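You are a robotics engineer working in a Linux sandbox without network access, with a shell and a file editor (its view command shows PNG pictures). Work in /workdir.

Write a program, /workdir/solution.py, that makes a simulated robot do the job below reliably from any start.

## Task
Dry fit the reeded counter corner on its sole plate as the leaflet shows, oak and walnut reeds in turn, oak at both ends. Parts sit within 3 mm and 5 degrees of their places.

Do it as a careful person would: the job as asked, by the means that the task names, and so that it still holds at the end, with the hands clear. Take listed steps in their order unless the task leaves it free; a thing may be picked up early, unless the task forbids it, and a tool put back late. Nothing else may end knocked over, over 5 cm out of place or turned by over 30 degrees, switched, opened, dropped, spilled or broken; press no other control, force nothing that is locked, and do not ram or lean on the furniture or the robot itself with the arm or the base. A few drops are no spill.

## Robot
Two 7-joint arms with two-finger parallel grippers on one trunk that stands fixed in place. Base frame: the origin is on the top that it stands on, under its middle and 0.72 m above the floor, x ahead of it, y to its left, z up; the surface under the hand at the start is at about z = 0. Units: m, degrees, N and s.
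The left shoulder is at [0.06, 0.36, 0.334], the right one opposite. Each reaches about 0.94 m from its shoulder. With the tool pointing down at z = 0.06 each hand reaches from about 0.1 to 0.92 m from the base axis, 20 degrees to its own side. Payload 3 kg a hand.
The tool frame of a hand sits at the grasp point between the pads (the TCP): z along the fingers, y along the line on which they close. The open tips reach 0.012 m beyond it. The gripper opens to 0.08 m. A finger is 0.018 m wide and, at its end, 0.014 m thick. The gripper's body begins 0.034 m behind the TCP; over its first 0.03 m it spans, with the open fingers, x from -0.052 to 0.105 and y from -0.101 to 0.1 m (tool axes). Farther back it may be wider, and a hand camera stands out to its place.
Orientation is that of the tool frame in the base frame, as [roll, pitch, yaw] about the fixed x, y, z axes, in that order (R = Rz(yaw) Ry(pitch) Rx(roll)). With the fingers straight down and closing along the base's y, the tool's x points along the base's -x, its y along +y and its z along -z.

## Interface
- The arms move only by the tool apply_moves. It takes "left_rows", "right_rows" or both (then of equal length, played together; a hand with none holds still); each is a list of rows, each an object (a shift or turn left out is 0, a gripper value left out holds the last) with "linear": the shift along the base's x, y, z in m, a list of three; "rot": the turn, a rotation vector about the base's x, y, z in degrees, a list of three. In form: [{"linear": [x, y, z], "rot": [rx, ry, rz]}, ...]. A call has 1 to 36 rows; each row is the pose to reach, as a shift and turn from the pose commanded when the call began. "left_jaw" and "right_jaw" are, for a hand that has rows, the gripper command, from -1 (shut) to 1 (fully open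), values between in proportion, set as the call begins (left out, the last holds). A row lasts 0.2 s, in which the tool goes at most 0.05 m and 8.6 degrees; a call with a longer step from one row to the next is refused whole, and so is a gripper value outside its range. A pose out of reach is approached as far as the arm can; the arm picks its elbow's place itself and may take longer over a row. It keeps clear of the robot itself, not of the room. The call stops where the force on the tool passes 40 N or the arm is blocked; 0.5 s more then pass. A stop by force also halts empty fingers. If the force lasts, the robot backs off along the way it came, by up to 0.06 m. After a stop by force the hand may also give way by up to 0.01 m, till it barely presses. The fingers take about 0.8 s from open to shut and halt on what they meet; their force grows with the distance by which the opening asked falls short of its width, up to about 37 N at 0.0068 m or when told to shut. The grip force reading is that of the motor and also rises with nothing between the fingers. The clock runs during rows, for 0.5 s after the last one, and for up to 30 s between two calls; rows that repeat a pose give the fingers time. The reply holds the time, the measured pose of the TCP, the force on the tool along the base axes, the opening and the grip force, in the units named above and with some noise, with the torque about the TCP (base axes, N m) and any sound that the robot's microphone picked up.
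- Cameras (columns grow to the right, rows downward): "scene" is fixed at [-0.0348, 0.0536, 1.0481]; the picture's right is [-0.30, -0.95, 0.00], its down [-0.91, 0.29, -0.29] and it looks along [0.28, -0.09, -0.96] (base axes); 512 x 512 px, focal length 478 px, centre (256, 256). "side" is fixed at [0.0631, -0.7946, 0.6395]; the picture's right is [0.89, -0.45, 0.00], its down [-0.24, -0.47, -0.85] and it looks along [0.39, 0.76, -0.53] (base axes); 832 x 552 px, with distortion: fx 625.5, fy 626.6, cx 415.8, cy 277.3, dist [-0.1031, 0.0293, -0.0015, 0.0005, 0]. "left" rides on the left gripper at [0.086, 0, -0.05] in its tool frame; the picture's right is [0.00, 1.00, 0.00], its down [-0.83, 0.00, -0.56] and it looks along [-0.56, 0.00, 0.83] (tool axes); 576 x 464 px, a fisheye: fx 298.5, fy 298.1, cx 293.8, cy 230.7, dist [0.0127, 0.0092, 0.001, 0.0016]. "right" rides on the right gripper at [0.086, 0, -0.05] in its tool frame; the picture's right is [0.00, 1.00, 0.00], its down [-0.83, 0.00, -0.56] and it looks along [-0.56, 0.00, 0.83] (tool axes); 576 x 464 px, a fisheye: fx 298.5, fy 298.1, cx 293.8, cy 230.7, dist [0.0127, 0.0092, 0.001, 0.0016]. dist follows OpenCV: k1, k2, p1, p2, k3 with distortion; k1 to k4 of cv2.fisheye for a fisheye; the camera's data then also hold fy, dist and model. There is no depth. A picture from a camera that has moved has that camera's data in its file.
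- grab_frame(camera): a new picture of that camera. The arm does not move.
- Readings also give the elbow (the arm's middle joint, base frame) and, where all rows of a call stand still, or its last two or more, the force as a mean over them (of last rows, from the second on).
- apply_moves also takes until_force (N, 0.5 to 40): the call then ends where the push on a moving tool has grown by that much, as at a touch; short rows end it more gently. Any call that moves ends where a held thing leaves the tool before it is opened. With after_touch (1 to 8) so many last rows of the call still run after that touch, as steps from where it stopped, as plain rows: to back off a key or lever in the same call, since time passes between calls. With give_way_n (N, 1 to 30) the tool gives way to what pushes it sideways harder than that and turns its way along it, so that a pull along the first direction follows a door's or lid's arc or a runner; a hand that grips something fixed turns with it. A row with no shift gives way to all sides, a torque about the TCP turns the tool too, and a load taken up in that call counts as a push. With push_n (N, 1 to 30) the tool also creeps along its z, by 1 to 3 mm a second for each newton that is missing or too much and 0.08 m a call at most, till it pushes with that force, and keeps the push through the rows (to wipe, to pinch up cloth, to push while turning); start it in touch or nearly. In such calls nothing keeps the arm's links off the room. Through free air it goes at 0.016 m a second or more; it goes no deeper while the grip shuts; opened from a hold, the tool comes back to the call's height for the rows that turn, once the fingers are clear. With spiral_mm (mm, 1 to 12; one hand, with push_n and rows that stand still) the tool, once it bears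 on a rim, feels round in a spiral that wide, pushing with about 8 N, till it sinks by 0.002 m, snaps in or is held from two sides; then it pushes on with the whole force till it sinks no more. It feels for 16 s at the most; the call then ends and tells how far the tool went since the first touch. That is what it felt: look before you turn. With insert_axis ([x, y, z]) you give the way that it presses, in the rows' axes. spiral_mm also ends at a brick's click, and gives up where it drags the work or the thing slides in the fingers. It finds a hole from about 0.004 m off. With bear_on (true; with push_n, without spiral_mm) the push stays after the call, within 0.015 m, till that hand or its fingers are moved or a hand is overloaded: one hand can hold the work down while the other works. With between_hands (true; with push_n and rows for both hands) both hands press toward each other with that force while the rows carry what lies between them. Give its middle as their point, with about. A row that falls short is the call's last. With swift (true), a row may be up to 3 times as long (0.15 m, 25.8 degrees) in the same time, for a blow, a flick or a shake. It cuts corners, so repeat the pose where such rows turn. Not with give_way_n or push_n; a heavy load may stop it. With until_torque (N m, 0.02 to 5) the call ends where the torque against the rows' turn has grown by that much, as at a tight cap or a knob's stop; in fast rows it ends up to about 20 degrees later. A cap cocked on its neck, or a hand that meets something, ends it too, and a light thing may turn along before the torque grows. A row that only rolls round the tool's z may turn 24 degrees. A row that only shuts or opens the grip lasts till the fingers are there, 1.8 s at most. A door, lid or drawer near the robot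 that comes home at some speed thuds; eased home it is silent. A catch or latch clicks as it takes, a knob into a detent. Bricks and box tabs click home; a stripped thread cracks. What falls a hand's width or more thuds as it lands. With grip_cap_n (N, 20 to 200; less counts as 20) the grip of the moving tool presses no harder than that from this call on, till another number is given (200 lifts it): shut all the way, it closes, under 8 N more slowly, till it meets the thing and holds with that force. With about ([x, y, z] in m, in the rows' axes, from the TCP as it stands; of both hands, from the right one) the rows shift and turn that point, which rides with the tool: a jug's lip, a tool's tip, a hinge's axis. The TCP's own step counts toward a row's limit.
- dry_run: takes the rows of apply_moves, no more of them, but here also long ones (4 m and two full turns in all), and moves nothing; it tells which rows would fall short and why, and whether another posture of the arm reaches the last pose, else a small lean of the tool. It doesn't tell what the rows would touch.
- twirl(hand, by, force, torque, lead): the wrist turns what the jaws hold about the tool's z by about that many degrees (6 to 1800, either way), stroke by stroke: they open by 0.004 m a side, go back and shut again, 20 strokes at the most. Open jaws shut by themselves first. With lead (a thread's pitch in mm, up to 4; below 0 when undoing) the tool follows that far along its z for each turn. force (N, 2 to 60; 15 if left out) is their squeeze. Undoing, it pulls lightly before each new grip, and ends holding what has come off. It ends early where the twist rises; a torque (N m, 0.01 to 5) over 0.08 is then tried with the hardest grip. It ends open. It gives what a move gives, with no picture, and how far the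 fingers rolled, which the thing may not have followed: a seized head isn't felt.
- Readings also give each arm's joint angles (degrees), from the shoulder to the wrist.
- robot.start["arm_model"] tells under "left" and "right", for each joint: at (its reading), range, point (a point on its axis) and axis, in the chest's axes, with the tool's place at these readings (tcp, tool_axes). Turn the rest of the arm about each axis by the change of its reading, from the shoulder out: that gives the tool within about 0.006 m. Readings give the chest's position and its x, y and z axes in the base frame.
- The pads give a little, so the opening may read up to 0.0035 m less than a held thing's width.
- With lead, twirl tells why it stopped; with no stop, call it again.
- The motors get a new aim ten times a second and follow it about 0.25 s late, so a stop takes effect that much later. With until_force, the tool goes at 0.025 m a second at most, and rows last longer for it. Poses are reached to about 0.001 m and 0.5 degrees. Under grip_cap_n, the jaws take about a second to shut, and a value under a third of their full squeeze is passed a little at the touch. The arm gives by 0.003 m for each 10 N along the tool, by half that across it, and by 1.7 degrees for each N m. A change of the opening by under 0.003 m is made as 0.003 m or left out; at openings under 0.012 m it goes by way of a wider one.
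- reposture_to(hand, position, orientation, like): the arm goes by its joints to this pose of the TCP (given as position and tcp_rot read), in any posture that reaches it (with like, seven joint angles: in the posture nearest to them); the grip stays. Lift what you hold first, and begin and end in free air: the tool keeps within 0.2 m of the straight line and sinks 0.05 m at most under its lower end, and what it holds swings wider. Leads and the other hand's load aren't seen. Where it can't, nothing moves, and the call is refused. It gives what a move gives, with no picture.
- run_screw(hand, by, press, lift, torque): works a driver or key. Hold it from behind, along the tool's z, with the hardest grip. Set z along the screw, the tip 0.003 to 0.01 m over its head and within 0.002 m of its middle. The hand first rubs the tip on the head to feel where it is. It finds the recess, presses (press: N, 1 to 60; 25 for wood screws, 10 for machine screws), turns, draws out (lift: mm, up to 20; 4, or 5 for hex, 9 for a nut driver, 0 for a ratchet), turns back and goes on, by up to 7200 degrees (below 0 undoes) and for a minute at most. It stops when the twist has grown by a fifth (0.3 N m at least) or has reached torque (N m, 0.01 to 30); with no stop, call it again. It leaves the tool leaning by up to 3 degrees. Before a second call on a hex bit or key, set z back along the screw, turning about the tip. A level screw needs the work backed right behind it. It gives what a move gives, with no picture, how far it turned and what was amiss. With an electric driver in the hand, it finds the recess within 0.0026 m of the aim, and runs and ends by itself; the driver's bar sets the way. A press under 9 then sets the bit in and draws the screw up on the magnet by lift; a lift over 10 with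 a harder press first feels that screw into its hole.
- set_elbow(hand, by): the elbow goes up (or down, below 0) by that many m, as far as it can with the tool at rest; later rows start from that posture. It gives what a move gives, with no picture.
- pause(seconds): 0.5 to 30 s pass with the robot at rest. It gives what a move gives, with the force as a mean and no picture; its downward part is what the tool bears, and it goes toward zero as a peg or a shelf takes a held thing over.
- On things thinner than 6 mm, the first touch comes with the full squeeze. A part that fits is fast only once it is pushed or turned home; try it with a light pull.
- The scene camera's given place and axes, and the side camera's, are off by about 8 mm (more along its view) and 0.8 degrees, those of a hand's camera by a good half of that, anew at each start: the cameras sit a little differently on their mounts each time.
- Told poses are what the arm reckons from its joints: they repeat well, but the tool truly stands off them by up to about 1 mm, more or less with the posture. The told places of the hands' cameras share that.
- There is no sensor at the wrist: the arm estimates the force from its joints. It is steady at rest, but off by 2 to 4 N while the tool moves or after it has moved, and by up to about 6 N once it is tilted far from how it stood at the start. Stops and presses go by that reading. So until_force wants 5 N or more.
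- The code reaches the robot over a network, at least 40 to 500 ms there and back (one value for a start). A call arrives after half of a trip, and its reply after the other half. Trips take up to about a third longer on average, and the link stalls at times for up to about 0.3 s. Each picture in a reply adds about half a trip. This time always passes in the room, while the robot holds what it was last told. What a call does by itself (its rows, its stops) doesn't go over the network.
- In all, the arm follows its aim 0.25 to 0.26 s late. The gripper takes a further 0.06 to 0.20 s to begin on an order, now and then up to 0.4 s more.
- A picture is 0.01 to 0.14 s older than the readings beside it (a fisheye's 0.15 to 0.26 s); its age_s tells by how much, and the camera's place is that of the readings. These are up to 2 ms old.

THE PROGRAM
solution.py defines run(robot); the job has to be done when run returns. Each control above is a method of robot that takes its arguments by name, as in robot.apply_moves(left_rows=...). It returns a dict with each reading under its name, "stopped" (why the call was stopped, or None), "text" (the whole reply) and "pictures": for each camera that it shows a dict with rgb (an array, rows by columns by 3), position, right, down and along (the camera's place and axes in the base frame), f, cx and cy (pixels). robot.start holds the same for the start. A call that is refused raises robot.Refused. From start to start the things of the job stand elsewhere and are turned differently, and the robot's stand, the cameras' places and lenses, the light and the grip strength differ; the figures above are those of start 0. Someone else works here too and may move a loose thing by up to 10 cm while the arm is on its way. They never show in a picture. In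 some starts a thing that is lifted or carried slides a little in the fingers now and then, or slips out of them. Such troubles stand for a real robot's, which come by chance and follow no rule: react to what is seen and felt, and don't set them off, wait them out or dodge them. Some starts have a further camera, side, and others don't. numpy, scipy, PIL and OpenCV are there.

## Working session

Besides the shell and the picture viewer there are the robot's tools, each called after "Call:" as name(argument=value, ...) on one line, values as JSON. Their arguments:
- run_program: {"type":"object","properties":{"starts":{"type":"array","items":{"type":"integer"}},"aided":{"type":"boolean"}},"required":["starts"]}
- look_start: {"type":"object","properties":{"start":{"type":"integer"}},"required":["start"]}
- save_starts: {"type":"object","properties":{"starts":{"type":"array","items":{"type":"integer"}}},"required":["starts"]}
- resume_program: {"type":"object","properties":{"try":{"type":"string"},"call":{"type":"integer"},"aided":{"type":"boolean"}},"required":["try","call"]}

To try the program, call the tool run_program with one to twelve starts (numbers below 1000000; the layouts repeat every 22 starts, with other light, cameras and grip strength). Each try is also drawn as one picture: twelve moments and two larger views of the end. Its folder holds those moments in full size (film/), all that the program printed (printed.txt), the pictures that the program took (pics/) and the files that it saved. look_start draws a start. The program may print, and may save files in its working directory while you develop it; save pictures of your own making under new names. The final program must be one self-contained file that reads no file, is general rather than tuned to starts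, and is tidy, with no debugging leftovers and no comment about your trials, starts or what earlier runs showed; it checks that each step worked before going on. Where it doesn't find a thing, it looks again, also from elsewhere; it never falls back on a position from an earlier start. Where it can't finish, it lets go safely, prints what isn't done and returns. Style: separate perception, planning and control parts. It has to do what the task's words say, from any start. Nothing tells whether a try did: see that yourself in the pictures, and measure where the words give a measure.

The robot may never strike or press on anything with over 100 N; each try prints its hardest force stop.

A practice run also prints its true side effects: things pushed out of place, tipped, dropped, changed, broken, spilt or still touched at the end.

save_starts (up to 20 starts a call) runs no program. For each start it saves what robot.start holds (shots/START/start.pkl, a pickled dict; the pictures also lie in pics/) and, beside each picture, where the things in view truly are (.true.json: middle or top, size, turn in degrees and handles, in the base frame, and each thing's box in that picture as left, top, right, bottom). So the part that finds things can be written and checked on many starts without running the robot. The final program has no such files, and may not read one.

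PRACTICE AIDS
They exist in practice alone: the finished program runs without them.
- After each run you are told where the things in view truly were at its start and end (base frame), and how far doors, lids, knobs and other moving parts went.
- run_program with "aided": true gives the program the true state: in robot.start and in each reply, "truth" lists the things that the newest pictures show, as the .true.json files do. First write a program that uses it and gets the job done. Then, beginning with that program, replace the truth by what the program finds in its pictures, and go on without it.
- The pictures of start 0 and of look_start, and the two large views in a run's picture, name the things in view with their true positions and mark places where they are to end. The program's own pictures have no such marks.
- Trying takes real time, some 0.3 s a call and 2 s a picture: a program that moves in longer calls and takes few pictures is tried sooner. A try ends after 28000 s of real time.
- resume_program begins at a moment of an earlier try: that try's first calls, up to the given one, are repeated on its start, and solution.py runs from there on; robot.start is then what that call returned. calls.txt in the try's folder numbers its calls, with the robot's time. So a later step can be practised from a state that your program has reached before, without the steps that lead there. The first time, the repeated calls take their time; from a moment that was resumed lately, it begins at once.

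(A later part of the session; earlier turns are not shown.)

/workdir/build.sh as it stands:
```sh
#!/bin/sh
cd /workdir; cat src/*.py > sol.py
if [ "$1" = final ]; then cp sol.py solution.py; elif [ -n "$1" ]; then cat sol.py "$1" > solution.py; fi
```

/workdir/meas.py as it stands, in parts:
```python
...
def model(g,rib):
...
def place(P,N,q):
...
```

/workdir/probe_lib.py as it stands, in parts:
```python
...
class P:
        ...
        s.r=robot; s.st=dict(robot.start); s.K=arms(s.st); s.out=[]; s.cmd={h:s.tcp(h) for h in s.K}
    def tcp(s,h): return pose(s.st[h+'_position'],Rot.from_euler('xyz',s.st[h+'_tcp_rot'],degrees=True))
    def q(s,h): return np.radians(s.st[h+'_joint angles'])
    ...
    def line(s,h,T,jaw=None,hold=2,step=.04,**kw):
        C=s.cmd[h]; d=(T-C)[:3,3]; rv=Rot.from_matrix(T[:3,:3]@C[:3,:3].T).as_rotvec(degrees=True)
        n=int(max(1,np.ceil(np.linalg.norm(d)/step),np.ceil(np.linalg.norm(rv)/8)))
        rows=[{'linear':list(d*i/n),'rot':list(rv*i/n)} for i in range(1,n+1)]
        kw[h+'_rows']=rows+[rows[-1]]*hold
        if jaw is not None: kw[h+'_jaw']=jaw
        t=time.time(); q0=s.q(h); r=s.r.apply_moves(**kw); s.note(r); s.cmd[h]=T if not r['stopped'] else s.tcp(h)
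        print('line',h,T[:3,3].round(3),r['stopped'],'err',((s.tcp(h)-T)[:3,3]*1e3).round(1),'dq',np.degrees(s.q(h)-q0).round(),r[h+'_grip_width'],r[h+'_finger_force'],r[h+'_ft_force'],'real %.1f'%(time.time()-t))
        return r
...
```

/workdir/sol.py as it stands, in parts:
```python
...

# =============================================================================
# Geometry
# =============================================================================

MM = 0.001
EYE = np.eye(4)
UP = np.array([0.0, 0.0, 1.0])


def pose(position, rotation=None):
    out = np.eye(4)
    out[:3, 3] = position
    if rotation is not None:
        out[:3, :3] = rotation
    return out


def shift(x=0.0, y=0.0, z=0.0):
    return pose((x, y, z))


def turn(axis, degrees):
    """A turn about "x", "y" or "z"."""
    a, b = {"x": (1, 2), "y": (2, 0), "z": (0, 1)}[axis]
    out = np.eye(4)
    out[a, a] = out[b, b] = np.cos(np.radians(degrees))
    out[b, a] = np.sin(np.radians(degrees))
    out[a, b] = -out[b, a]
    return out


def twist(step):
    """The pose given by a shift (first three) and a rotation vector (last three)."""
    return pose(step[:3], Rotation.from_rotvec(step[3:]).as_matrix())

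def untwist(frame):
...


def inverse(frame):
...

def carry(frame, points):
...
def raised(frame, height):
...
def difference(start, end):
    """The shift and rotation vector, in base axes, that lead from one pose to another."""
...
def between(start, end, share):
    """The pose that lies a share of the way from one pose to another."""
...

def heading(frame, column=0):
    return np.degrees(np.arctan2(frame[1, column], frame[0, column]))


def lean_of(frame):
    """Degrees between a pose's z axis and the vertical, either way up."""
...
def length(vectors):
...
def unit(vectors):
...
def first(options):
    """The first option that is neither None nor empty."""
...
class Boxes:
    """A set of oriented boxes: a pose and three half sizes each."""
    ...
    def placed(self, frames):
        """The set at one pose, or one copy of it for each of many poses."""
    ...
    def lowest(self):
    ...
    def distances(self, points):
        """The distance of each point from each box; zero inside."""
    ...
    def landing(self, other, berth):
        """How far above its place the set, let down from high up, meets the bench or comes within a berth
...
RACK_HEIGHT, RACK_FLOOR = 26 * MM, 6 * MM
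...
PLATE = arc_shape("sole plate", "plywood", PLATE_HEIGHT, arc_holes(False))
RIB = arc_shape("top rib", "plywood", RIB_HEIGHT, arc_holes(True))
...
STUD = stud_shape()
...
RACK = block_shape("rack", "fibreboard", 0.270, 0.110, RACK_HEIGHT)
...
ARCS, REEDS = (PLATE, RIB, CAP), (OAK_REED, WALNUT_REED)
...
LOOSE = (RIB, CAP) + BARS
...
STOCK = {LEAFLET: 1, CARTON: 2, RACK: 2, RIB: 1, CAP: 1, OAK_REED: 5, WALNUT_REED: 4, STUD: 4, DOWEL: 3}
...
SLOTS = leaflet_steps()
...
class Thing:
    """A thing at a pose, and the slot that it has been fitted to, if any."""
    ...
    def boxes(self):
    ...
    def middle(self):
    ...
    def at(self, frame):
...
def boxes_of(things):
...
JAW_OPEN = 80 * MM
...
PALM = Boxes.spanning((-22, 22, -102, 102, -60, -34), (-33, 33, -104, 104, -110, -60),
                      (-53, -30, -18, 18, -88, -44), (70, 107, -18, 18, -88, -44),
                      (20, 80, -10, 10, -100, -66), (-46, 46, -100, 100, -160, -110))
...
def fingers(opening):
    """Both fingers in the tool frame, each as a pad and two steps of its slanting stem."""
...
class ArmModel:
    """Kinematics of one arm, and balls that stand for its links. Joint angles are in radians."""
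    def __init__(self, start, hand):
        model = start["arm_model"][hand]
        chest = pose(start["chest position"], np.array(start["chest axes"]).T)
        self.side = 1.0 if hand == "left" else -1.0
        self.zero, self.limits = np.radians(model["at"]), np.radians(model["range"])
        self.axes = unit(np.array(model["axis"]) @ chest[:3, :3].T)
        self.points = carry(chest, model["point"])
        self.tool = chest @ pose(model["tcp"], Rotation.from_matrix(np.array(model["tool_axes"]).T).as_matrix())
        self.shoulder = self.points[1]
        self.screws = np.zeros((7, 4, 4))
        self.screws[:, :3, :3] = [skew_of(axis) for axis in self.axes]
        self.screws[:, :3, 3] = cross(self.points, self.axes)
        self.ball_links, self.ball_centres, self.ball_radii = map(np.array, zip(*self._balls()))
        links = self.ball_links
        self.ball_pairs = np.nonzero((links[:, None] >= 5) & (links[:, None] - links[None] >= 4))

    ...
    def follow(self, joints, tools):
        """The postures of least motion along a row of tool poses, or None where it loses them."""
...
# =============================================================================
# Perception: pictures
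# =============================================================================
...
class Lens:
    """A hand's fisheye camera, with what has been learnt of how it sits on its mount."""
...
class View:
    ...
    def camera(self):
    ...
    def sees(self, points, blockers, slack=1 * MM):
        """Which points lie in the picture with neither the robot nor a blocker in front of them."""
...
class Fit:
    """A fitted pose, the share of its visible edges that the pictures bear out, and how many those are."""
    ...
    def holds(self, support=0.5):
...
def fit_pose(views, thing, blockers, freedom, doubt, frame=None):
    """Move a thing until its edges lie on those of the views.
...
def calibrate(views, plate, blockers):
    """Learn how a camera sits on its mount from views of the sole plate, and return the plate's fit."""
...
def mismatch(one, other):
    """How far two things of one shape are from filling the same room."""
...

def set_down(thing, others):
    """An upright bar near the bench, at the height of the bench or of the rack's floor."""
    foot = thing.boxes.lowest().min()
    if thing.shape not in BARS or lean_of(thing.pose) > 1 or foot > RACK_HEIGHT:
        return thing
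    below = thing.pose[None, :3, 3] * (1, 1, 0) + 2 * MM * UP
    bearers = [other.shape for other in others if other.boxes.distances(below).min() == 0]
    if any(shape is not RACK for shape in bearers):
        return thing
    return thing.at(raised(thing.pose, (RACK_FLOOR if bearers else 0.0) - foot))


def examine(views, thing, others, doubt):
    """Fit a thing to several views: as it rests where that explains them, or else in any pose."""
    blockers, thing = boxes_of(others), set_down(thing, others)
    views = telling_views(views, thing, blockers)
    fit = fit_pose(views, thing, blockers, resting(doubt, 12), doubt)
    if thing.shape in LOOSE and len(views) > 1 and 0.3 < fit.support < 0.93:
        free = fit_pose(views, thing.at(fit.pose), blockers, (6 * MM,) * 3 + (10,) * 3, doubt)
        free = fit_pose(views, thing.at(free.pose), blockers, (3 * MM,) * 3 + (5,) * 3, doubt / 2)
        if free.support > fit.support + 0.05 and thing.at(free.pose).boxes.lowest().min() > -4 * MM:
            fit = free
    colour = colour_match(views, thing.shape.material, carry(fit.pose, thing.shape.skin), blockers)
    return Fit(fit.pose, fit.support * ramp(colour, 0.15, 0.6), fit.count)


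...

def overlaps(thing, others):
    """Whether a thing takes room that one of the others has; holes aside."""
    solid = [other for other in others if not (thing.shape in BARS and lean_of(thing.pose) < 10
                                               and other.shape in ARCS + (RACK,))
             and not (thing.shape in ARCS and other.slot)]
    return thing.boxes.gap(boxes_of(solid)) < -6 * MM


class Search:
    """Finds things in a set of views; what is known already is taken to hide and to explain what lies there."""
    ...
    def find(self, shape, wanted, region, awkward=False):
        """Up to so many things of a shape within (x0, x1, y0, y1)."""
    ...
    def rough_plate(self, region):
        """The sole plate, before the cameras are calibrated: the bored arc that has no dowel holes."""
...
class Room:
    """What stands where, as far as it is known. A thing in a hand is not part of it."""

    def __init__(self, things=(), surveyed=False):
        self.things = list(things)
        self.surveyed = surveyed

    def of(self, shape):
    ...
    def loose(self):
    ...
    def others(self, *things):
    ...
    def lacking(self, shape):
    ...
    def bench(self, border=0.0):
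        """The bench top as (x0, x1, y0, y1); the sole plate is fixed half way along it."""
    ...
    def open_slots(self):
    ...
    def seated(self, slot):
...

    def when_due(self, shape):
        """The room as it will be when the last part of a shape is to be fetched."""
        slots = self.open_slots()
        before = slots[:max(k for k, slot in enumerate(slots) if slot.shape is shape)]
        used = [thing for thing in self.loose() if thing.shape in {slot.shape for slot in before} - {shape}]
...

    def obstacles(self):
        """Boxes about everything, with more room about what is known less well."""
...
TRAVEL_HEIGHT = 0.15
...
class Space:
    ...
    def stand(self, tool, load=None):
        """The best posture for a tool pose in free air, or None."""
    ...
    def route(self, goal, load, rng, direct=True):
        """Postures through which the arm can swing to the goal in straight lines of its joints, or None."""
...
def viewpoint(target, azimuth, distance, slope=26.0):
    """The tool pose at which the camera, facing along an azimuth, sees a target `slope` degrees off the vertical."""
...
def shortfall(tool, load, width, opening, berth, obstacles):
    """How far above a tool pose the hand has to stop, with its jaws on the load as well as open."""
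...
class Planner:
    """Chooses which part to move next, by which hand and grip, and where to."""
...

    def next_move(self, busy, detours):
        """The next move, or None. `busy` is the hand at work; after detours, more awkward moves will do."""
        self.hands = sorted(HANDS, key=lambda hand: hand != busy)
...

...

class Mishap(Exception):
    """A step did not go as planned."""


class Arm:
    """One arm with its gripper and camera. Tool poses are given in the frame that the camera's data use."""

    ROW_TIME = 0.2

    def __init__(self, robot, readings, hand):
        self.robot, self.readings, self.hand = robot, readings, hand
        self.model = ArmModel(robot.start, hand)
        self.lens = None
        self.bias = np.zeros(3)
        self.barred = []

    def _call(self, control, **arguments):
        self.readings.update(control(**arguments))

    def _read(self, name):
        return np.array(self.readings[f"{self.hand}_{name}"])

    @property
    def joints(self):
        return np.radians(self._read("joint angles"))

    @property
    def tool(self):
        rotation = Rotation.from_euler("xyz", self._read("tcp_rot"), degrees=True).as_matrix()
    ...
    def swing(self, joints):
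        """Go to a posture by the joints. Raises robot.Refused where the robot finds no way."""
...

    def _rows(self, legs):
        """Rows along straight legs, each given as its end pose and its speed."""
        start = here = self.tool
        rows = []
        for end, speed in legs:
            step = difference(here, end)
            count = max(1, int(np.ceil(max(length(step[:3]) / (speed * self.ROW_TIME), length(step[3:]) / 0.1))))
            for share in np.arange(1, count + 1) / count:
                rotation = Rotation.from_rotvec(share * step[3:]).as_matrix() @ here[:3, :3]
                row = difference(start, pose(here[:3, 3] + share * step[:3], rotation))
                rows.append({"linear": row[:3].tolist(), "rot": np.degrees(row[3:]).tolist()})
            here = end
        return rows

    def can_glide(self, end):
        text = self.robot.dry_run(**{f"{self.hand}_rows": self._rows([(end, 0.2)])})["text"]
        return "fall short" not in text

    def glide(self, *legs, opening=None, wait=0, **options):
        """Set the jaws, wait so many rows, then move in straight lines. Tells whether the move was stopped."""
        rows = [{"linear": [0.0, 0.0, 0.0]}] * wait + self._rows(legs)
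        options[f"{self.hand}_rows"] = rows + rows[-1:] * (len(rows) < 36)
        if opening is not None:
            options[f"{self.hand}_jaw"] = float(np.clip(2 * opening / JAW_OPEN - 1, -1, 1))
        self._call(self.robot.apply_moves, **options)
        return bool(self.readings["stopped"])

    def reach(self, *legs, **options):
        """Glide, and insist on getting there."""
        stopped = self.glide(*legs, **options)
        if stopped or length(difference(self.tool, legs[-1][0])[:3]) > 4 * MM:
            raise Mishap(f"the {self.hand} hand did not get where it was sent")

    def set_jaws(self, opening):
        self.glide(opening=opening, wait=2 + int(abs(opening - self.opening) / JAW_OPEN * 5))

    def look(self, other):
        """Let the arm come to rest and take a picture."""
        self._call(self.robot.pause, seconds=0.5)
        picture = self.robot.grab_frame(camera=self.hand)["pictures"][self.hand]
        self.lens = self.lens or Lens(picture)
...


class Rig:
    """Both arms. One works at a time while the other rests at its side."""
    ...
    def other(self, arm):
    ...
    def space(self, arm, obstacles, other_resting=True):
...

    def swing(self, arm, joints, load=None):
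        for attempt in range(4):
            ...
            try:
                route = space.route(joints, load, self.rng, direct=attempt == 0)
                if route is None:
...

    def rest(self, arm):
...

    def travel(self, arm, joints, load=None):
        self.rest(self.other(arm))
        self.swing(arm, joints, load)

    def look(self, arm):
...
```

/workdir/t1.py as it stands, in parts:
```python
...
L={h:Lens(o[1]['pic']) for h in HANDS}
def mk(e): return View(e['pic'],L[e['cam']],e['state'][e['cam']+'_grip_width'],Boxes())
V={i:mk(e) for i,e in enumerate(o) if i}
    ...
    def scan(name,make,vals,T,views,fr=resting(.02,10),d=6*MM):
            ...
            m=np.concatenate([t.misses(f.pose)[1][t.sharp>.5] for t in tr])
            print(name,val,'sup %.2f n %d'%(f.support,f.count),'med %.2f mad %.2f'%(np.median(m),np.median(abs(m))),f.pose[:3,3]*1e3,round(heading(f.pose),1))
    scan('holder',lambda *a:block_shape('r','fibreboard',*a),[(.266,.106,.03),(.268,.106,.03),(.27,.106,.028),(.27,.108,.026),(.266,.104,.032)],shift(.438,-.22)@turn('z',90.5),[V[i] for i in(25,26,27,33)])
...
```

```bash
cd /workdir; python3 - <<'EOF'
p='src/00_geometry.py'; s=open(p).read()
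s=s.replace('''def heading(frame, column=0):''','''def tipped(frame, centre, start, end):
    """A pose after the least turn about a centre that takes one direction to another."""
    spin = Rotation.align_vectors([end], [start])[0].as_matrix()
    return pose(centre, spin) @ pose(-centre) @ frame


def heading(frame, column=0):''')
open(p,'w').write(s)

p='src/30_search.py'; s=open(p).read()
old=s[s.index("def set_down(thing, others):"):s.index("def examine(")]
new='''def set_down(thing, others):
    """A thing that all but rests flat on the bench or on a rack's floor is made to do so."""
    axes = thing.pose[:3, :3].T
    if thing.shape.round and thing.lying:
        start, end = axes[2], unit(axes[2] * (1, 1, 0))
    else:
        start = axes[np.abs(axes[:, 2]).argmax()]
        end = UP * np.sign(start[2])
    flat = thing.at(tipped(thing.pose, thing.middle, start, end))
    foot = flat.boxes.lowest().min()
    below = thing.middle[None] * (1, 1, 0) + 2 * MM * UP
    bearers = [other.shape for other in others if other.boxes.distances(below).min() == 0]
    floor = RACK_FLOOR if bearers else 0.0
    if start @ end < np.cos(np.radians(3.5)) or abs(foot - floor) > 7 * MM or set(bearers) - {RACK}:
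        return thing
    return flat.at(raised(flat.pose, floor - foot))


'''
s=s.replace(old,new)
s+='''# =============================================================================
# Perception: parts in the hand and in their slots
# =============================================================================

def fit_load(view, load):
    """Where a load sits in the tool's frame. Between the pads it can slide, and pivot about the closing line."""
    freedom = (3 * MM, 0.5 * MM, 3 * MM, 0.7, 5, 0.7)

    def from_guess(pivot, across, along):
        guess = load.at(view.tool @ shift(across * MM, 0, along * MM) @ turn("y", pivot) @ load.pose)
        return fit_pose([view], guess, Boxes(), freedom, 4 * MM, view.tool)

    best = from_guess(0, 0, 0)
    if not best.holds(0.8):
        guesses = itertools.product((0, 5, -5, 10, -10, 16, -16, 24, -24), (0, 5, -5), (0, 6, 12))
        best = max([best] + [from_guess(*guess) for guess in guesses], key=lambda fit: fit.support * (fit.count > 8))
    return Fit(inverse(view.tool) @ best.pose, best.support, best.count)


def guide_offset(view, guide, blockers):
    """The small motion from where a fixed arc is taken to be to where a view shows it, or None."""
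    fit = fit_pose([view], guide, blockers, (2 * MM, 2 * MM, 1.5 * MM, 0.15, 0.15, 0.7), 3 * MM)
    return fit.pose @ inverse(guide.pose) if fit.holds(0.6) and fit.count > 60 else None


def fit_seat(view, part, blockers):
    """The fit of a part that has been let go in its slot and may stand proud of it."""
    freedom = (1 * MM, 1 * MM, 3 * MM, 1.5, 1.5, 1.5)
    fits = [fit_pose([view], part.at(raised(part.pose, height * MM)), blockers, freedom, 3 * MM)
            for height in (0, 5, 10, 16)]
    return max(fits, key=lambda fit: fit.support)


'''
open(p,'w').write(s)

p='src/60_control.py'; s=open(p).read()
old=s[s.index("class Mishap"):s.index("    def _read(self")]
new='''class Mishap(Exception):
    """A step did not go as planned. `place` is where things may no longer be as they were."""

    def __init__(self, text, place=None):
        super().__init__(text)
        self.place = place


class Arm:
    """One arm with its gripper and camera. Tool poses are given in the frame that the camera's data use."""

    ROW_TIME, MOST_ROWS = 0.2, 36

    def __init__(self, robot, readings, hand):
        self.robot, self.readings, self.hand = robot, readings, hand
        self.model = ArmModel(robot.start, hand)
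        self.lens = None
        self.bias = np.zeros(3)
        self.barred = []
        self.load = None

    def _call(self, control, **arguments):
        self.readings.update(control(**arguments))
        if self.load and self.opening < 5 * MM:
            lost, self.load = self.load.at(self.tool @ self.load.pose), None
            raise Mishap(f"the {lost.shape.name} slipped out of the {self.hand} hand", lost.middle)

'''
s=s.replace(old,new)
old=s[s.index("    def _rows(self, legs):"):s.index("    def look(self, other):")]
new='''    def _rows(self, legs):
        """Rows along straight legs, each given as its end pose and its speed."""
        start = here = self.tool
        rows = []
        for end, speed in legs:
            step = difference(here, end)
            count = max(1, int(np.ceil(max(length(step[:3]) / (speed * self.ROW_TIME), length(step[3:]) / 0.1))))
            rows += [difference(start, between(here, end, (k + 1) / count)) for k in range(count)]
            here = end
        return rows

    def glide(self, *legs, opening=None, wait=0, **options):
        """Set the jaws, wait so many rows, then move in straight lines. Tells whether the move was stopped."""
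        rows = [np.zeros(6)] * wait + self._rows(legs)
        rows = [rows[k] for k in np.linspace(len(rows) - 1, 0, min(len(rows), self.MOST_ROWS - 1)).astype(int)[::-1]]
        options[f"{self.hand}_rows"] = [{"linear": row[:3].tolist(), "rot": np.degrees(row[3:]).tolist()}
                                        for row in rows + rows[-1:]]
        if opening is not None:
            options[f"{self.hand}_jaw"] = float(np.clip(2 * opening / JAW_OPEN - 1, -1, 1))
        self._call(self.robot.apply_moves, **options)
        return bool(self.readings["stopped"])

    def reach(self, *legs, **options):
        """Glide, and insist on getting there."""
        stopped = self.glide(*legs, **options)
        miss = difference(self.tool, legs[-1][0])
        if stopped or length(miss[:3]) > 3 * MM or length(miss[3:]) > 0.03:
            raise Mishap(f"the {self.hand} hand did not get where it was sent", self.tool[:3, 3] if stopped else None)

    def set_jaws(self, opening):
        self.glide(opening=opening, wait=3 + int(abs(opening - self.opening) / JAW_OPEN * 5))

    def rise(self):
        """Go straight up till the hand and its load clear what stands on the bench."""
        carried = PALM + fingers(JAW_OPEN) + (self.load.boxes if self.load else Boxes())
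        height = TRAVEL_HEIGHT - carried.placed(self.tool).lowest().min()
        if height > 3 * MM:
            self.reach((raised(self.tool, min(height, 24 * MM)), 0.06), (raised(self.tool, height), 0.15))

'''
s=s.replace(old,new)
s=s.replace("def swing(self, arm, joints, load=None):","def swing(self, arm, joints):").replace("space.route(joints, load, self.rng","space.route(joints, arm.load, self.rng")
s=s.replace('''    def travel(self, arm, joints, load=None):
        self.rest(self.other(arm))
        self.swing(arm, joints, load)
''','''    def travel(self, arm, joints):
        self.rest(self.other(arm))
        if np.abs(joints - arm.joints).max() > 0.01:
            self.swing(arm, joints)
''')
s+='''class Scout:
    """Takes the cameras round and keeps the model of the room up to date."""

    # For the left hand: what to look at and along which azimuth. The right hand mirrors it.
    TOUR = (((0.36, 0.47), -100), ((0.42, 0.47), 10), ((0.27, 0.47), 130), ((0.3, 0.15), -120), ((0.42, 0.15), -10))
    # Changes of azimuth, distance and slope to fall back on where an arm can't take the view asked for.
    VARIANTS = sorted(itertools.product((0, 15, -15, 30, -30), (0, 0.06, 0.12), (26, 8, 42)),
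                      key=lambda variant: abs(variant[0]) / 20 + variant[1] / 0.05 + abs(variant[2] - 26) / 12)

    def __init__(self, rig, room):
        self.rig, self.room = rig, room
        self.tours = 0

    def _view(self, arm, target, azimuth, distance):
        """A list with a view of a spot on the bench; empty where the arm can't get one."""
        for swivel, farther, slope in self.VARIANTS:
            tool = viewpoint(np.r_[target[:2], 0.0], azimuth + swivel, distance + farther, slope)
            reach = self.rig.space(arm, self.room.obstacles()).stand(tool, arm.load)
            if reach:
                try:
                    self.rig.travel(arm, reach.joints)
                except Mishap:
                    continue
                return [self.rig.look(arm)]
        return []

    def _tour(self):
        """Views of the whole bench; each tour takes them from elsewhere than the one before."""
        views, swivel = [], (0, 45, -45)[self.tours % 3]
        self.tours += 1
        for arm in self.rig.arms.values():
            side = arm.model.side
            self.rig.rest(arm)
            views.append(self.rig.look(arm))
            for (x, y), azimuth in self.TOUR:
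                views += self._view(arm, (x, side * y), side * azimuth + swivel, 0.45)
        return views

    def _calibrate(self, views):
        """Find the sole plate and, on it, how each camera sits. Returns the further views taken, or None."""
        plate = Search(views, []).rough_plate((0.05, 0.7, -0.6, 0.6))
        if plate is None:
            return None
        fits, more = [], []
        for arm in reversed(self.rig.arms.values()):
            for azimuths in ((-90, -10, 70), (-130, -50, 30, 110)):
                for azimuth in azimuths:
                    more += self._view(arm, plate.middle, arm.model.side * azimuth, 0.29)
                fit = calibrate([view for view in views + more if view.lens is arm.lens], plate, Boxes())
                if fit.holds(0.8):
                    fits.append(fit.pose)
                    break
            else:
                return None
        self.room.things.append(plate.at(between(*fits, 0.5)))
        return more

    def _recount(self, views, region):
        """Strike out the loose things that the views belie, then look for whatever is lacking."""
        room = self.room
        for thing in room.loose():
            if is_gone(views, thing, room.others(thing)):
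                room.things.remove(thing)
        search = Search(views, room.things)
        for awkward, shape in itertools.product((False, True), STOCK):
            if room.lacking(shape) and (shape in LOOSE or not awkward):
                for thing in search.find(shape, room.lacking(shape), region, awkward):
                    room.admit(thing)

    def complete(self):
        return not any(self.room.lacking(shape) for shape in LOOSE)

    def survey(self):
        """Look over the whole bench."""
        views = self._tour()
        if not self.room.of(PLATE):
            more = self._calibrate(views)
            if more is None:
                return
            views += more
        self._recount(views, self.room.bench())
        self.room.surveyed = True

    def look_around(self, place):
        """Look over the part of the bench about a place."""
        arms = sorted(self.rig.arms.values(), key=lambda arm: abs(length(place[:2] - arm.model.shoulder[:2]) - 0.48))
        views = []
        for arm, azimuth in itertools.product(arms, (-110, 0, 110, 180)):
            if len(views) < 4:
                views += self._view(arm, place, azimuth, 0.36)
        x0, x1, y0, y1 = self.room.bench()
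        self._recount(views, (max(x0, place[0] - 0.25), min(x1, place[0] + 0.25),
                              max(y0, place[1] - 0.25), min(y1, place[1] + 0.25)))


class Fitter:
    """Carries out moves, and checks each stage by sight or by touch."""

    def __init__(self, rig, room):
        self.rig, self.room = rig, room

    def _spot(self, views, thing):
        """Bring a thing's pose up to date from views of the hand that is about to take it."""
        fit = examine(views, thing, self.room.others(thing), 6 * MM if len(views) == 1 else 3 * MM)
        if not fit.holds(0.55):
            self.room.things.remove(thing)
            raise Mishap(f"the {thing.shape.name} is not where it was", thing.middle)
        thing.pose = fit.pose

    def _approach(self, arm, move):
        """Bring the jaws to just above a thing. Returns the grip's tool pose, or None if the plan no longer fits."""
        thing, grip, planned = move.thing, move.grip, move.thing.pose
        standoff = fingers(0.0).placed(grip.tool).landing(thing.boxes, grip.opening / 2) + 12 * MM
        self.rig.travel(arm, move.reach.joints)
        views = []
        for _ in range(2):
            views.append(self.rig.look(arm))
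            self._spot(views, thing)
            tool = thing.pose @ inverse(planned) @ grip.tool
            change = difference(grip.tool, tool)
            if length(change[:3]) > 5 * MM or length(change[3:]) > np.radians(5):
                return None
            arm.reach((raised(tool, standoff), 0.12), opening=grip.opening)
        return tool

    def fetch(self, arm, move):
        """Take a thing and lift it. Tells whether that was done; if not, the thing's pose has been corrected."""
        tool = self._approach(arm, move)
        if tool is None:
            return False
        arm.reach((tool, 0.025), until_force=9)
        arm.set_jaws(0.0)
        self.room.things.remove(move.thing)
        if not -4.5 * MM < arm.opening - move.grip.width < 2.5 * MM:
            arm.set_jaws(move.grip.opening)
            raise Mishap(f"the jaws missed the {move.thing.shape.name}", move.thing.middle)
        arm.load = move.grip.load
        arm.rise()
        return True

    def drag(self, arm, move):
        """Press on a thing with the fingertips and slide it along the bench."""
        tool = self._approach(arm, move)
        if tool is None:
            return
        arm.glide((raised(tool, 3 * MM), 0.025), (raised(tool, -3 * MM), 0.01), until_force=6)
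        arm.glide((move.slide @ arm.tool, 0.04), push_n=9)
        move.thing.pose = move.slide @ move.thing.pose
        arm.rise()
        self._spot([self.rig.look(arm)], move.thing)

    def _offset(self, view, slot, hidden_by):
        """How far off the view shows the arc that guides a part to its slot."""
        guide = self.room.of(slot.guide)[0]
        studs_below = [thing for thing in self.room.of(STUD) if thing.slot and slot.guide is RIB]
        fitted_reeds = [thing for thing in self.room.things if thing.slot and thing.shape in REEDS]
        blockers = boxes_of(self.room.others(guide, *studs_below, *fitted_reeds) + hidden_by)
        offset = guide_offset(view, guide, blockers)
        if offset is None:
            raise Mishap(f"the holes of the {guide.shape.name} can't be made out", guide.middle)
        return offset

    def _aim(self, arm, goal):
        """Look at the load and at its goal from close above. Returns the goal's pose as this camera sees it."""
        entry = goal.slot.entry if goal.slot else 20 * MM
        above = raised(goal.pose @ inverse(arm.load.pose), entry + 20 * MM)
        aside = pose(-0.08 * goal.pose[:3, 0] * (goal.slot is not None and goal.shape in ARCS))
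        arm.reach((aside @ above, 0.12))
        view = self.rig.look(arm)
        fit = fit_load(view, arm.load)
        if not fit.holds(0.55):
            raise Mishap(f"the {goal.shape.name} can't be made out in the hand")
        arm.load = arm.load.at(fit.pose)
        if not goal.slot:
            return goal.pose
        return self._offset(view, goal.slot, [arm.load.at(view.tool @ fit.pose)]) @ goal.pose

    def _short(self, arm, placing, tool):
        """How far above a tool pose the hand has to stop."""
        return shortfall(tool, arm.load, arm.opening, placing.opening, 1 * MM, self.room.obstacles())

    def _insert(self, arm, placing, target):
        """Push the load into its slot. Tells whether it went in as far as the hand can follow."""
        slot, tool = placing.goal.slot, target @ inverse(arm.load.pose)
        short = self._short(arm, placing, placing.goal.pose @ inverse(arm.load.pose))
        if short > slot.drop + 2 * MM:
            raise Mishap(f"the {slot.shape.name} sits badly in the hand")
        arm.reach((raised(tool, slot.entry + 14 * MM), 0.08), (raised(tool, slot.entry + 4 * MM), 0.03))
        end = max(short, -1.5 * MM)
        arm.glide((raised(tool, slot.entry - 4 * MM), 0.01), (raised(tool, end), 0.025), until_force=14)
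        if arm.tool[2, 3] - tool[2, 3] < max(short, 0.0) + 2.5 * MM:
            return True
        arm.reach((raised(arm.tool, tool[2, 3] + slot.entry + 10 * MM - arm.tool[2, 3]), 0.05))
        return False

    def _set_down(self, arm, placing, target):
        tool = target @ inverse(arm.load.pose)
        end = max(self._short(arm, placing, tool), -2 * MM)
        arm.reach((raised(tool, 14 * MM), 0.08), (raised(tool, 5 * MM), 0.03))
        arm.glide((raised(tool, end), 0.008), until_force=6)
        return True

    def deliver(self, arm, placing):
        """Bring the load to its goal and let go. Tells whether that was done; if not, the load has shifted."""
        goal, planned = placing.goal, arm.load.pose
        self.rig.travel(arm, placing.reach.joints)
        for _ in range(3):
            target = self._aim(arm, goal)
            if length(difference(planned, arm.load.pose)[3:]) > np.radians(7):
                return False
            if (self._insert if goal.slot else self._set_down)(arm, placing, target):
                break
        else:
            raise Mishap(f"the {goal.shape.name} does not go in")
        arm.load = None
        arm.set_jaws(placing.opening)
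        self.room.things.append(goal)
        arm.rise()
        self._check(arm, goal)
        return True

    def _check(self, arm, part):
        view = self.rig.look(arm)
        if not part.slot:
            return self._spot([view], part)


'''
open(p,'w').write(s)

p='src/35_room.py'; s=open(p).read()
s=s.replace('''    def when_due(self, shape):''','''    def admit(self, thing):
        """Add a thing that has been found; if it sits in an open slot, it counts as fitted."""
        seats = [self.seated(slot) for slot in self.open_slots() if slot.shape is thing.shape]
        self.things.append(first(seat for seat in seats if mismatch(thing, seat) < 2.5 * MM) or thing)

    def when_due(self, shape):''')
open(p,'w').write(s)
p='src/30_search.py'; s=open(p).read()
s=s.replace('''def overlaps(thing, others):''','''def is_gone(views, thing, others):
    """Whether views that would show a thing well don't bear it out."""
    skin, blockers = carry(thing.pose, thing.shape.skin), boxes_of(others)
    views = [view for view in views if view.sees(skin, blockers).mean() > 0.7 and length(thing.middle - view.eye) < 0.55]
    return len(views) > 1 and not examine(views, thing, others, 4 * MM).holds(0.45)


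def overlaps(thing, others):''')
open(p,'w').write(s)
EOF
cat > src/70_job.py <<'EOF'
# =============================================================================
# The job
# =============================================================================

class Job:
    """Works through the leaflet's steps and picks up again after mishaps."""

    MOST_STEPS, MOST_TOURS, MOST_DETOURS = 150, 7, 9

    def __init__(self, robot):
        self.robot, self.room = robot, Room()
        self.rig = Rig(robot, self.room)
        self.scout, self.fitter = Scout(self.rig, self.room), Fitter(self.rig, self.room)
        self.planner = Planner(self.room, lambda hand, obstacles: self.rig.space(self.rig.arms[hand], obstacles))
        self.arm = self.rig.arms["left"]
        self.detours = self.setbacks = 0
        self.doubts = []

    def _deliver(self, placing):
        if self.fitter.deliver(self.arm, placing):
            self.detours, self.setbacks = 0 if placing.goal.slot else self.detours + 1, 0

    def _carry_out(self, move):
        self.arm = self.rig.arms[move.hand]
        if move.placing is None:
            self.detours += 1
            self.fitter.drag(self.arm, move)
        elif self.fitter.fetch(self.arm, move):
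            self._deliver(move.placing)

    def _step(self):
        """Do the next thing. Tells whether there was anything left to try."""
        arm = self.arm
        for each in self.rig.arms.values():
            each.rise()
        if arm.load:
            placing = self.planner.placing(arm.hand, arm.load, arm.opening, to_slot=self.setbacks < 2)
            if placing:
                self._deliver(placing)
            return bool(placing)
        if self.doubts:
            self.scout.look_around(self.doubts.pop())
            return True
        move = self.room.surveyed and self.detours < self.MOST_DETOURS and self.planner.next_move(arm.hand, self.detours)
        if move:
            self._carry_out(move)
        elif self.scout.tours < self.MOST_TOURS:
            self.scout.survey()
        else:
            return False
        return True

    def work(self):
        for _ in range(self.MOST_STEPS):
            try:
                if not self.room.open_slots() or not self._step():
                    break
            except (Mishap, self.robot.Refused) as mishap:
                print(f"Setback: {mishap}.")
                self.setbacks += 1
                if getattr(mishap, "place", None) is not None:
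                    self.doubts.append(mishap.place)

    def withdraw(self):
        for arm in self.rig.arms.values():
            arm.rise()
            self.rig.rest(arm)

    def report(self):
        undone = [slot.shape.name for slot in self.room.open_slots()]
        print("Not fitted: " + ", ".join(undone) if undone else "The corner is dry fitted.")


def run(robot):
    job = Job(robot)
    job.work()
    job.withdraw()
    job.report()
EOF
cat > hook_dev.py <<'EOF'


# ---- development hook ----
import pickle as _pk, time as _tm, os as _os, traceback as _tb, sys as _sys
np.set_printoptions(suppress=True, precision=2, linewidth=200)
_RESUME = None
_STOP = None
#CONFIG
_N = [0]; _RAW = []; _T0 = _tm.time(); _J = []
_LOG = open('log.txt', 'w')
def _log(*a):
    print('[%d %ds]' % (_N[0], _tm.time() - _T0), *a, file=_LOG, flush=True)
def _mm(frame): 
    t = untwist(frame); return np.r_[t[:3] * 1e3, np.degrees(t[3:])]
def _dd(a, b, mid=None):
    t = difference(a, b)
    if mid is not None: t[:3] = carry(b @ inverse(a), mid) - mid
    return np.r_[t[:3] * 1e3, np.degrees(t[3:])]
_SH = {s.name: s for s in list(STOCK) + [PLATE]}
def _dump_things(ts): return [(t.shape.name, t.pose, SLOTS.index(t.slot) if t.slot else None) for t in ts]
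def _load_things(ts): return [Thing(_SH[n], p, SLOTS[k] if k is not None else None) for n, p, k in ts]
class _Robot:
    def __init__(s, r):
        s.r = r; s.Refused = r.Refused; s.start = dict(r.start)
    def __getattr__(s, name):
        f = getattr(s.r, name)
        def g(**k):
            _N[0] += 1
            try: out = f(**k)
            except s.Refused as e:
                _log('REFUSED', name, str(e)[:200]); raise
            if name == 'apply_moves':
                h = 'left' if 'left_rows' in k else 'right'
                if out['stopped'] or 'until_force' in k or 'push_n' in k or 'short' in out['text']:
                    _log('   move', h, 'F', np.array(out[h + '_ft_force']), 'w %.1f' % (out[h + '_grip_width'] * 1e3), 'z %.1f' % (out[h + '_position'][2] * 1e3), 'stop:', out['stopped'], out['text'][:260] if 'short' in out['text'] else '')
            elif out.get('stopped'): _log('   ', name, 'stop:', out['stopped'])
            if name == 'grab_frame': s.last = out['pictures'][k['camera']]; s.truth = out.get('truth')
            return out
        return g
def _wrap(owner, name, after):
    f = getattr(owner, name) if not isinstance(owner, dict) else owner[name]
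    def g(*a, **k):
        t = _tm.time(); out = f(*a, **k); after(out, _tm.time() - t, *a, **k); return out
    if isinstance(owner, dict): owner[name] = g
    else: setattr(owner, name, g)
def _saw(view, dt, rig, arm):
    tag = _sys._getframe(2).f_code.co_name; view.no = len(_RAW); _RAW.append(1)
    _pk.dump(dict(tag=tag, call=_N[0], hand=arm.hand, rgb=rig.robot.last, opening=arm.opening, robot=(view.robot.frames, view.robot.halves), error=arm.lens.error, bench=arm.lens.bench_colour,
                  things=_dump_things(rig.room.things), load=_dump_things([arm.load] if arm.load else []), truth=rig.robot.truth), open('view%03d.pkl' % view.no, 'wb'))
_wrap(Rig, 'look', _saw)
_wrap(Planner, 'next_move', lambda m, dt, *a: _log('PLAN %.0fs' % dt, m and '%s %s %s -> %s cost %.1f/%.1f/%.1f lean %d open %d' % (m.hand, m.thing.shape.name, m.thing.middle * 1e3, 'drag' if not m.placing else 'slot%d' % SLOTS.index(m.placing.goal.slot) if m.placing.goal.slot else m.placing.goal.middle * 1e3, m.grip.cost, m.reach.cost, m.placing.cost if m.placing else 0, lean_of(m.grip.tool), m.grip.opening * 1e3)))
_wrap(globals(), 'fit_load', lambda f, dt, v, l: _log('  load v%d' % v.no, _mm(f.pose @ inverse(l.pose)), 'sup %.2f n %d' % (f.support, f.count)))
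_wrap(globals(), 'guide_offset', lambda o, dt, v, g, b: _log('  guide', None if o is None else _dd(g.pose, o @ g.pose, g.middle)))
_wrap(globals(), 'examine', lambda f, dt, vs, t, *a: _sys._getframe(2).f_code.co_name in ('_spot', 'is_gone') and _log('  ', _sys._getframe(2).f_code.co_name, t.shape.name, 'v%d' % vs[-1].no, _dd(t.pose, f.pose, t.middle), 'sup %.2f n %d' % (f.support, f.count)))
_wrap(Scout, '_recount', lambda o, dt, s, *a: _log('RECOUNT %.0fs lacking' % dt, {k.name: s.room.lacking(k) for k in STOCK if s.room.lacking(k)}))
_mi = Mishap.__init__
def _mi2(s, *a): _mi(s, *a); _log('MISHAP', *a)
Mishap.__init__ = _mi2
_st = Job._step
def _st2(job):
    a = job.rig.arms
    _pk.dump(dict(things=_dump_things(job.room.things), surveyed=job.room.surveyed, tours=job.scout.tours, hand=job.arm.hand, doubts=job.doubts, start={k: v for k, v in job.robot.start.items() if k != 'pictures'},
                  arms={h: (x.lens and x.lens.__dict__, x.bias, _dump_things([x.load] if x.load else [])) for h, x in a.items()}, readings={k: v for k, v in job.arm.readings.items() if k != 'pictures'}), open('state%d.pkl' % _N[0], 'wb'))
    if _STOP and _STOP(job): return False
    return _st(job)
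Job._step = _st2
def run(robot):
    robot = _Robot(robot)
    if _RESUME:
        d = _pk.load(open('/workdir/runs/%s/state%d.pkl' % _RESUME, 'rb')); _N[0] = _RESUME[1]
        robot.start = {**d['start'], **d['readings'], 'arm_model': d['start']['arm_model']}
    job = Job(robot)
    if _RESUME:
        job.room.things[:] = _load_things(d['things']); job.room.surveyed = d['surveyed']; job.scout.tours = d['tours']; job.arm = job.rig.arms[d['hand']]; job.doubts = d['doubts']
        for h, (lens, bias, load) in d['arms'].items():
            x = job.rig.arms[h]; x.lens = Lens.__new__(Lens); x.lens.__dict__.update(lens); x.bias = bias; x.load = first(_load_things(load))
    try:
        job.work(); job.withdraw(); job.report()
    except Exception:
        _log(_tb.format_exc()); print(_tb.format_exc()[-600:])
    _log('END open', len(job.room.open_slots()))
EOF
cat > dev.sh <<'EOF'
#!/bin/sh
# dev.sh 'python config line' : build solution.py with the development hook
cd /workdir; ./build.sh; python3 - "$1" <<'PY'
import sys
open('solution.py','w').write(open('sol.py').read()+open('hook_dev.py').read().replace('#CONFIG',sys.argv[1]))
PY
python3 -c "import ast;ast.parse(open('/workdir/solution.py').read())"
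EOF
chmod +x dev.sh
python3 - <<'EOF'
p='/workdir/src/70_job.py'; s=open(p).read()
s=s.replace('''    def work(self):
''','''    def work(self):
        for arm in self.rig.arms.values():
            arm.glide((raised(arm.tool, max(0.0, 0.38 - arm.tool[2, 3])), 0.2))
''')
open(p,'w').write(s)
p='/workdir/hook_dev.py'; s=open(p).read()
s=s.replace("    try:\n        job.work()","    if _RESUME:\n        _g = Arm.glide; _c = [2]\n        def _skip(s, *a, **k):\n            if _c[0] > 0: _c[0] -= 1; return False\n            return _g(s, *a, **k)\n        Arm.glide = _skip\n    try:\n        job.work()")
open(p,'w').write(s)
p='/workdir/src/60_control.py'; s=open(p).read()
s=s.replace('''        for arm in self.rig.arms.values():
            side = arm.model.side
            self.rig.rest(arm)
''','''        for arm in self.rig.arms.values():
            self.rig.rest(arm)
        for arm in self.rig.arms.values():
            side = arm.model.side
''')
open(p,'w').write(s)
EOF
./dev.sh '_STOP = lambda job: job.setbacks > 2'; python3 -m pyflakes sol.py 2>&1 | head
```

```text
python3.13: No module named pyflakes
```

Call:
run_program(starts=[3], aided=true)

```text
start 3: the program ran to its end; ended at 352 s after 189 calls; force stops 0; side effects: none; picture: runs/009_start3/film.png
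truly, at the start (base frame, m): curved top rib middle [0.317, 0.395, 0.009], turned -96.0 degrees; curved oak cap middle [0.219, -0.165, 0.011], turned -142.0 degrees; oak reed middle [0.446, 0.421, 0.059], turned -87.0 degrees; walnut reed middle [0.449, 0.367, 0.059], turned -87.0 degrees; oak reed middle [0.452, 0.313, 0.059], turned -87.0 degrees; walnut reed middle [0.503, 0.397, 0.059], turned -87.0 degrees; oak reed middle [0.506, 0.343, 0.059], turned -87.0 degrees; walnut reed middle [0.455, 0.259, 0.059], turned -87.0 degrees; oak reed middle [0.509, 0.289, 0.059], turned -87.0 degrees; walnut reed middle [0.512, 0.235, 0.059], turned -87.0 degrees; oak reed middle [0.458, 0.205, 0.059], turned -87.0 degrees; plywood stud middle [0.532, -0.38, 0.051], turned -115.0 degrees; plywood stud middle [0.527, -0.153, 0.051], turned 144.0 degrees; plywood stud middle [0.519, -0.331, 0.051], turned -173.0 degrees; plywood stud middle [0.406, -0.049, 0.051], turned -180.0 degrees; beech dowel middle [0.412, -0.403, 0.014], turned 98.0 degrees
truly, at the end (base frame, m): curved top rib middle [0.317, 0.395, 0.009], turned -96.0 degrees; curved oak cap middle [0.219, -0.165, 0.011], turned -142.0 degrees; oak reed middle [0.446, 0.421, 0.059], turned -87.0 degrees; walnut reed middle [0.449, 0.367, 0.059], turned -87.0 degrees; oak reed middle [0.452, 0.313, 0.059], turned -87.0 degrees; walnut reed middle [0.503, 0.397, 0.059], turned -87.0 degrees; oak reed middle [0.506, 0.343, 0.059], turned -87.0 degrees; walnut reed middle [0.455, 0.259, 0.059], turned -87.0 degrees; oak reed middle [0.509, 0.289, 0.059], turned -87.0 degrees; walnut reed middle [0.512, 0.235, 0.059], turned -87.0 degrees; oak reed middle [0.458, 0.205, 0.059], turned -87.0 degrees; plywood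 stud middle [0.284, 0.018, 0.059], turned -78.0 degrees; plywood stud middle [0.31, -0.039, 0.059], turned 126.0 degrees; plywood stud middle [0.284, 0.081, 0.059], turned -102.0 degrees; plywood stud middle [0.31, 0.14, 0.059], turned 54.0 degrees; beech dowel middle [0.412, -0.403, 0.014], turned 98.0 degrees
Setback: the left hand did not get where it was sent.
Setback: the right arm finds no way.
Setback: the right arm finds no way.
Setback: the right arm finds no way.
Not fitted: top rib, oak reed, oak reed, oak reed, oak reed, oak reed, walnut reed, walnut reed, walnut reed, walnut reed, dowel, dowel, dowel, cap
```

```bash
cd /workdir; cat runs/009_start3/log.txt | cut -c1-330
```

```text
[63 223s] RECOUNT 48s lacking {}
[63 223s] PLAN 0s left cap [ 216.52 -162.25   11.  ] -> [ 256.37 -212.07   11.  ] cost 0.0/0.0/0.1 lean 0 open 78
[66 261s]    _spot cap v18 [ 0.03 -0.06  0.    0.   -0.    0.1 ] sup 0.98 n 203
[69 266s]    _spot cap v19 [ 0.01 -0.2  -0.91 -0.81 -0.36 -0.21] sup 0.95 n 394
[71 270s]    move left F [-0.7  0.8  1.9] w 80.2 z 13.3 stop: stopped in row 8 (left hand): the force on the tool changed by as much as was asked; the commanded pose now lies on the row's line, as far along as the tool got 
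[71 270s] MISHAP the left hand did not get where it was sent [ 0.21 -0.15  0.01]
[84 303s]    is_gone cap v23 [0.02 0.53 0.91 0.81 0.36 0.14] sup 0.97 n 821
[84 303s]    is_gone stud v23 [ 0.22  0.71 -0.   -0.   -0.    0.51] sup 0.88 n 287
[84 304s]    is_gone stud v22 [ 0.46  0.42  0.   -0.   -0.    1.97] sup 0.91 n 190
[84 304s]    is_gone dowel v22 [ 0.88  1.42 -0.    0.   -0.    0.88] sup 1.00 n 30
[84 304s]    is_gone dowel v22 [ 0.46  0.68 -0.    0.   -0.   -0.92] sup 0.99 n 57
[84 304s]    is_gone dowel v23 [ 0.39 -0.19 -0.    0.    0.    0.71] sup 0.98 n 57
[84 305s] RECOUNT 2s lacking {}
[84 306s] PLAN 1s right stud [405.47 -49.05  51.  ] -> slot0 cost 0.0/0.0/0.0 lean 0 open 38
[89 323s]    _spot stud v24 [-0.3  -0.03 -0.   -0.   -0.   -0.18] sup 0.87 n 93
[92 329s]    _spot stud v25 [ 0.4  -0.13 -0.   -0.    0.   -0.18] sup 0.91 n 222
[94 332s]    move right F [-0.9  0.1  0.9] w 37.6 z 79.8 stop: None 
[100 369s]   load v26 [ 0.32  0.34 -0.18 -0.01  0.93  0.13] sup 0.77 n 154
[100 369s]   guide [ 0.72 -0.61 -0.12  0.07  0.03  0.06]
[102 386s]    move right F [-1.6 -0.4  8.1] w 17.5 z 88.0 stop: None 
[106 396s] PLAN 1s right stud [ 526.48 -152.95   51.  ] -> slot1 cost 0.0/0.0/0.0 lean 0 open 38
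[109 404s]    _spot stud v28 [ 0.12 -0.51 -0.    0.   -0.   -0.87] sup 0.81 n 93
[112 411s]    _spot stud v29 [-0.33  0.21  0.    0.   -0.   -0.8 ] sup 0.79 n 222
[114 416s]    move right F [0.4 0.2 1.7] w 37.6 z 80.0 stop: None 
[120 440s]   load v30 [-1.28  0.36  0.1   0.12  0.4   0.43] sup 0.82 n 154
[120 440s]   guide [ 0.08 -0.51 -0.03 -0.04  0.02 -0.1 ]
[122 449s]    move right F [ 1.  -0.9  6.6] w 17.5 z 88.1 stop: None 
[126 459s] PLAN 1s right stud [ 518.39 -330.99   51.  ] -> slot2 cost 1.5/0.0/1.8 lean 0 open 60
[129 468s]    _spot stud v32 [-0.33 -0.36 -0.    0.   -0.   -0.9 ] sup 0.77 n 99
[132 475s]    _spot stud v33 [-0.23  0.41  0.    0.   -0.    0.  ] sup 0.78 n 226
[134 479s]    move right F [ 0.1 -0.3  2.2] w 59.7 z 79.3 stop: None 
[140 505s]   load v34 [ 0.63  0.37 -0.72 -0.08 -0.07  0.13] sup 0.74 n 152
[140 505s]   guide [ 0.27 -0.83 -0.03  0.02  0.09 -0.03]
[142 519s]    move right F [-1.3 -0.1  2.4] w 39.5 z 92.7 stop: None 
[146 529s] PLAN 1s right stud [ 531.15 -379.93   51.  ] -> slot3 cost 0.0/0.0/0.0 lean 0 open 38
[149 537s]    _spot stud v36 [ 0.29 -0.07 -0.    0.   -0.   -0.97] sup 0.84 n 93
[152 544s]    _spot stud v37 [-0.26  0.12  0.   -0.   -0.   -0.1 ] sup 0.89 n 221
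[154 550s]    move right F [ 1.4 -1.9  1.5] w 37.6 z 80.3 stop: None 
[160 581s]   load v38 [-0.33  0.36  0.53  0.34  0.96  0.08] sup 0.84 n 153
[160 581s]   guide [ 0.06 -0.53 -0.16 -0.02  0.05 -0.08]
[162 597s]    move right F [ 0.4 -0.4  4.2] w 17.5 z 88.5 stop: None 
[166 607s] PLAN 2s right top rib [312.91 395.63   9.  ] -> slot4 cost 0.2/0.3/0.0 lean 0 open 78
[168 612s] REFUSED reposture_to it found no way there; nothing moved
[170 614s] REFUSED reposture_to it found no way there; nothing moved
[172 617s] REFUSED reposture_to it found no way there; nothing moved
[174 618s] REFUSED reposture_to it found no way there; nothing moved
[174 618s] MISHAP the right arm finds no way
[174 620s] PLAN 2s right top rib [312.91 395.63   9.  ] -> slot4 cost 1.9/0.0/0.0 lean 0 open 78
[175 623s] REFUSED reposture_to it found no way there; nothing moved
[176 624s] REFUSED reposture_to it found no way there; nothing moved
[178 626s] REFUSED reposture_to it found no way there; nothing moved
[180 627s] REFUSED reposture_to it found no way there; nothing moved
[180 627s] MISHAP the right arm finds no way
[180 629s] PLAN 1s right top rib [312.91 395.63   9.  ] -> slot4 cost 1.9/0.0/0.0 lean 0 open 78
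[181 630s] REFUSED reposture_to it found no way there; nothing moved
[183 632s] REFUSED reposture_to it found no way there; nothing moved
[185 634s] REFUSED reposture_to it found no way there; nothing moved
[187 637s] REFUSED reposture_to it found no way there; nothing moved
[187 637s] MISHAP the right arm finds no way
[189 645s] END open 14
```

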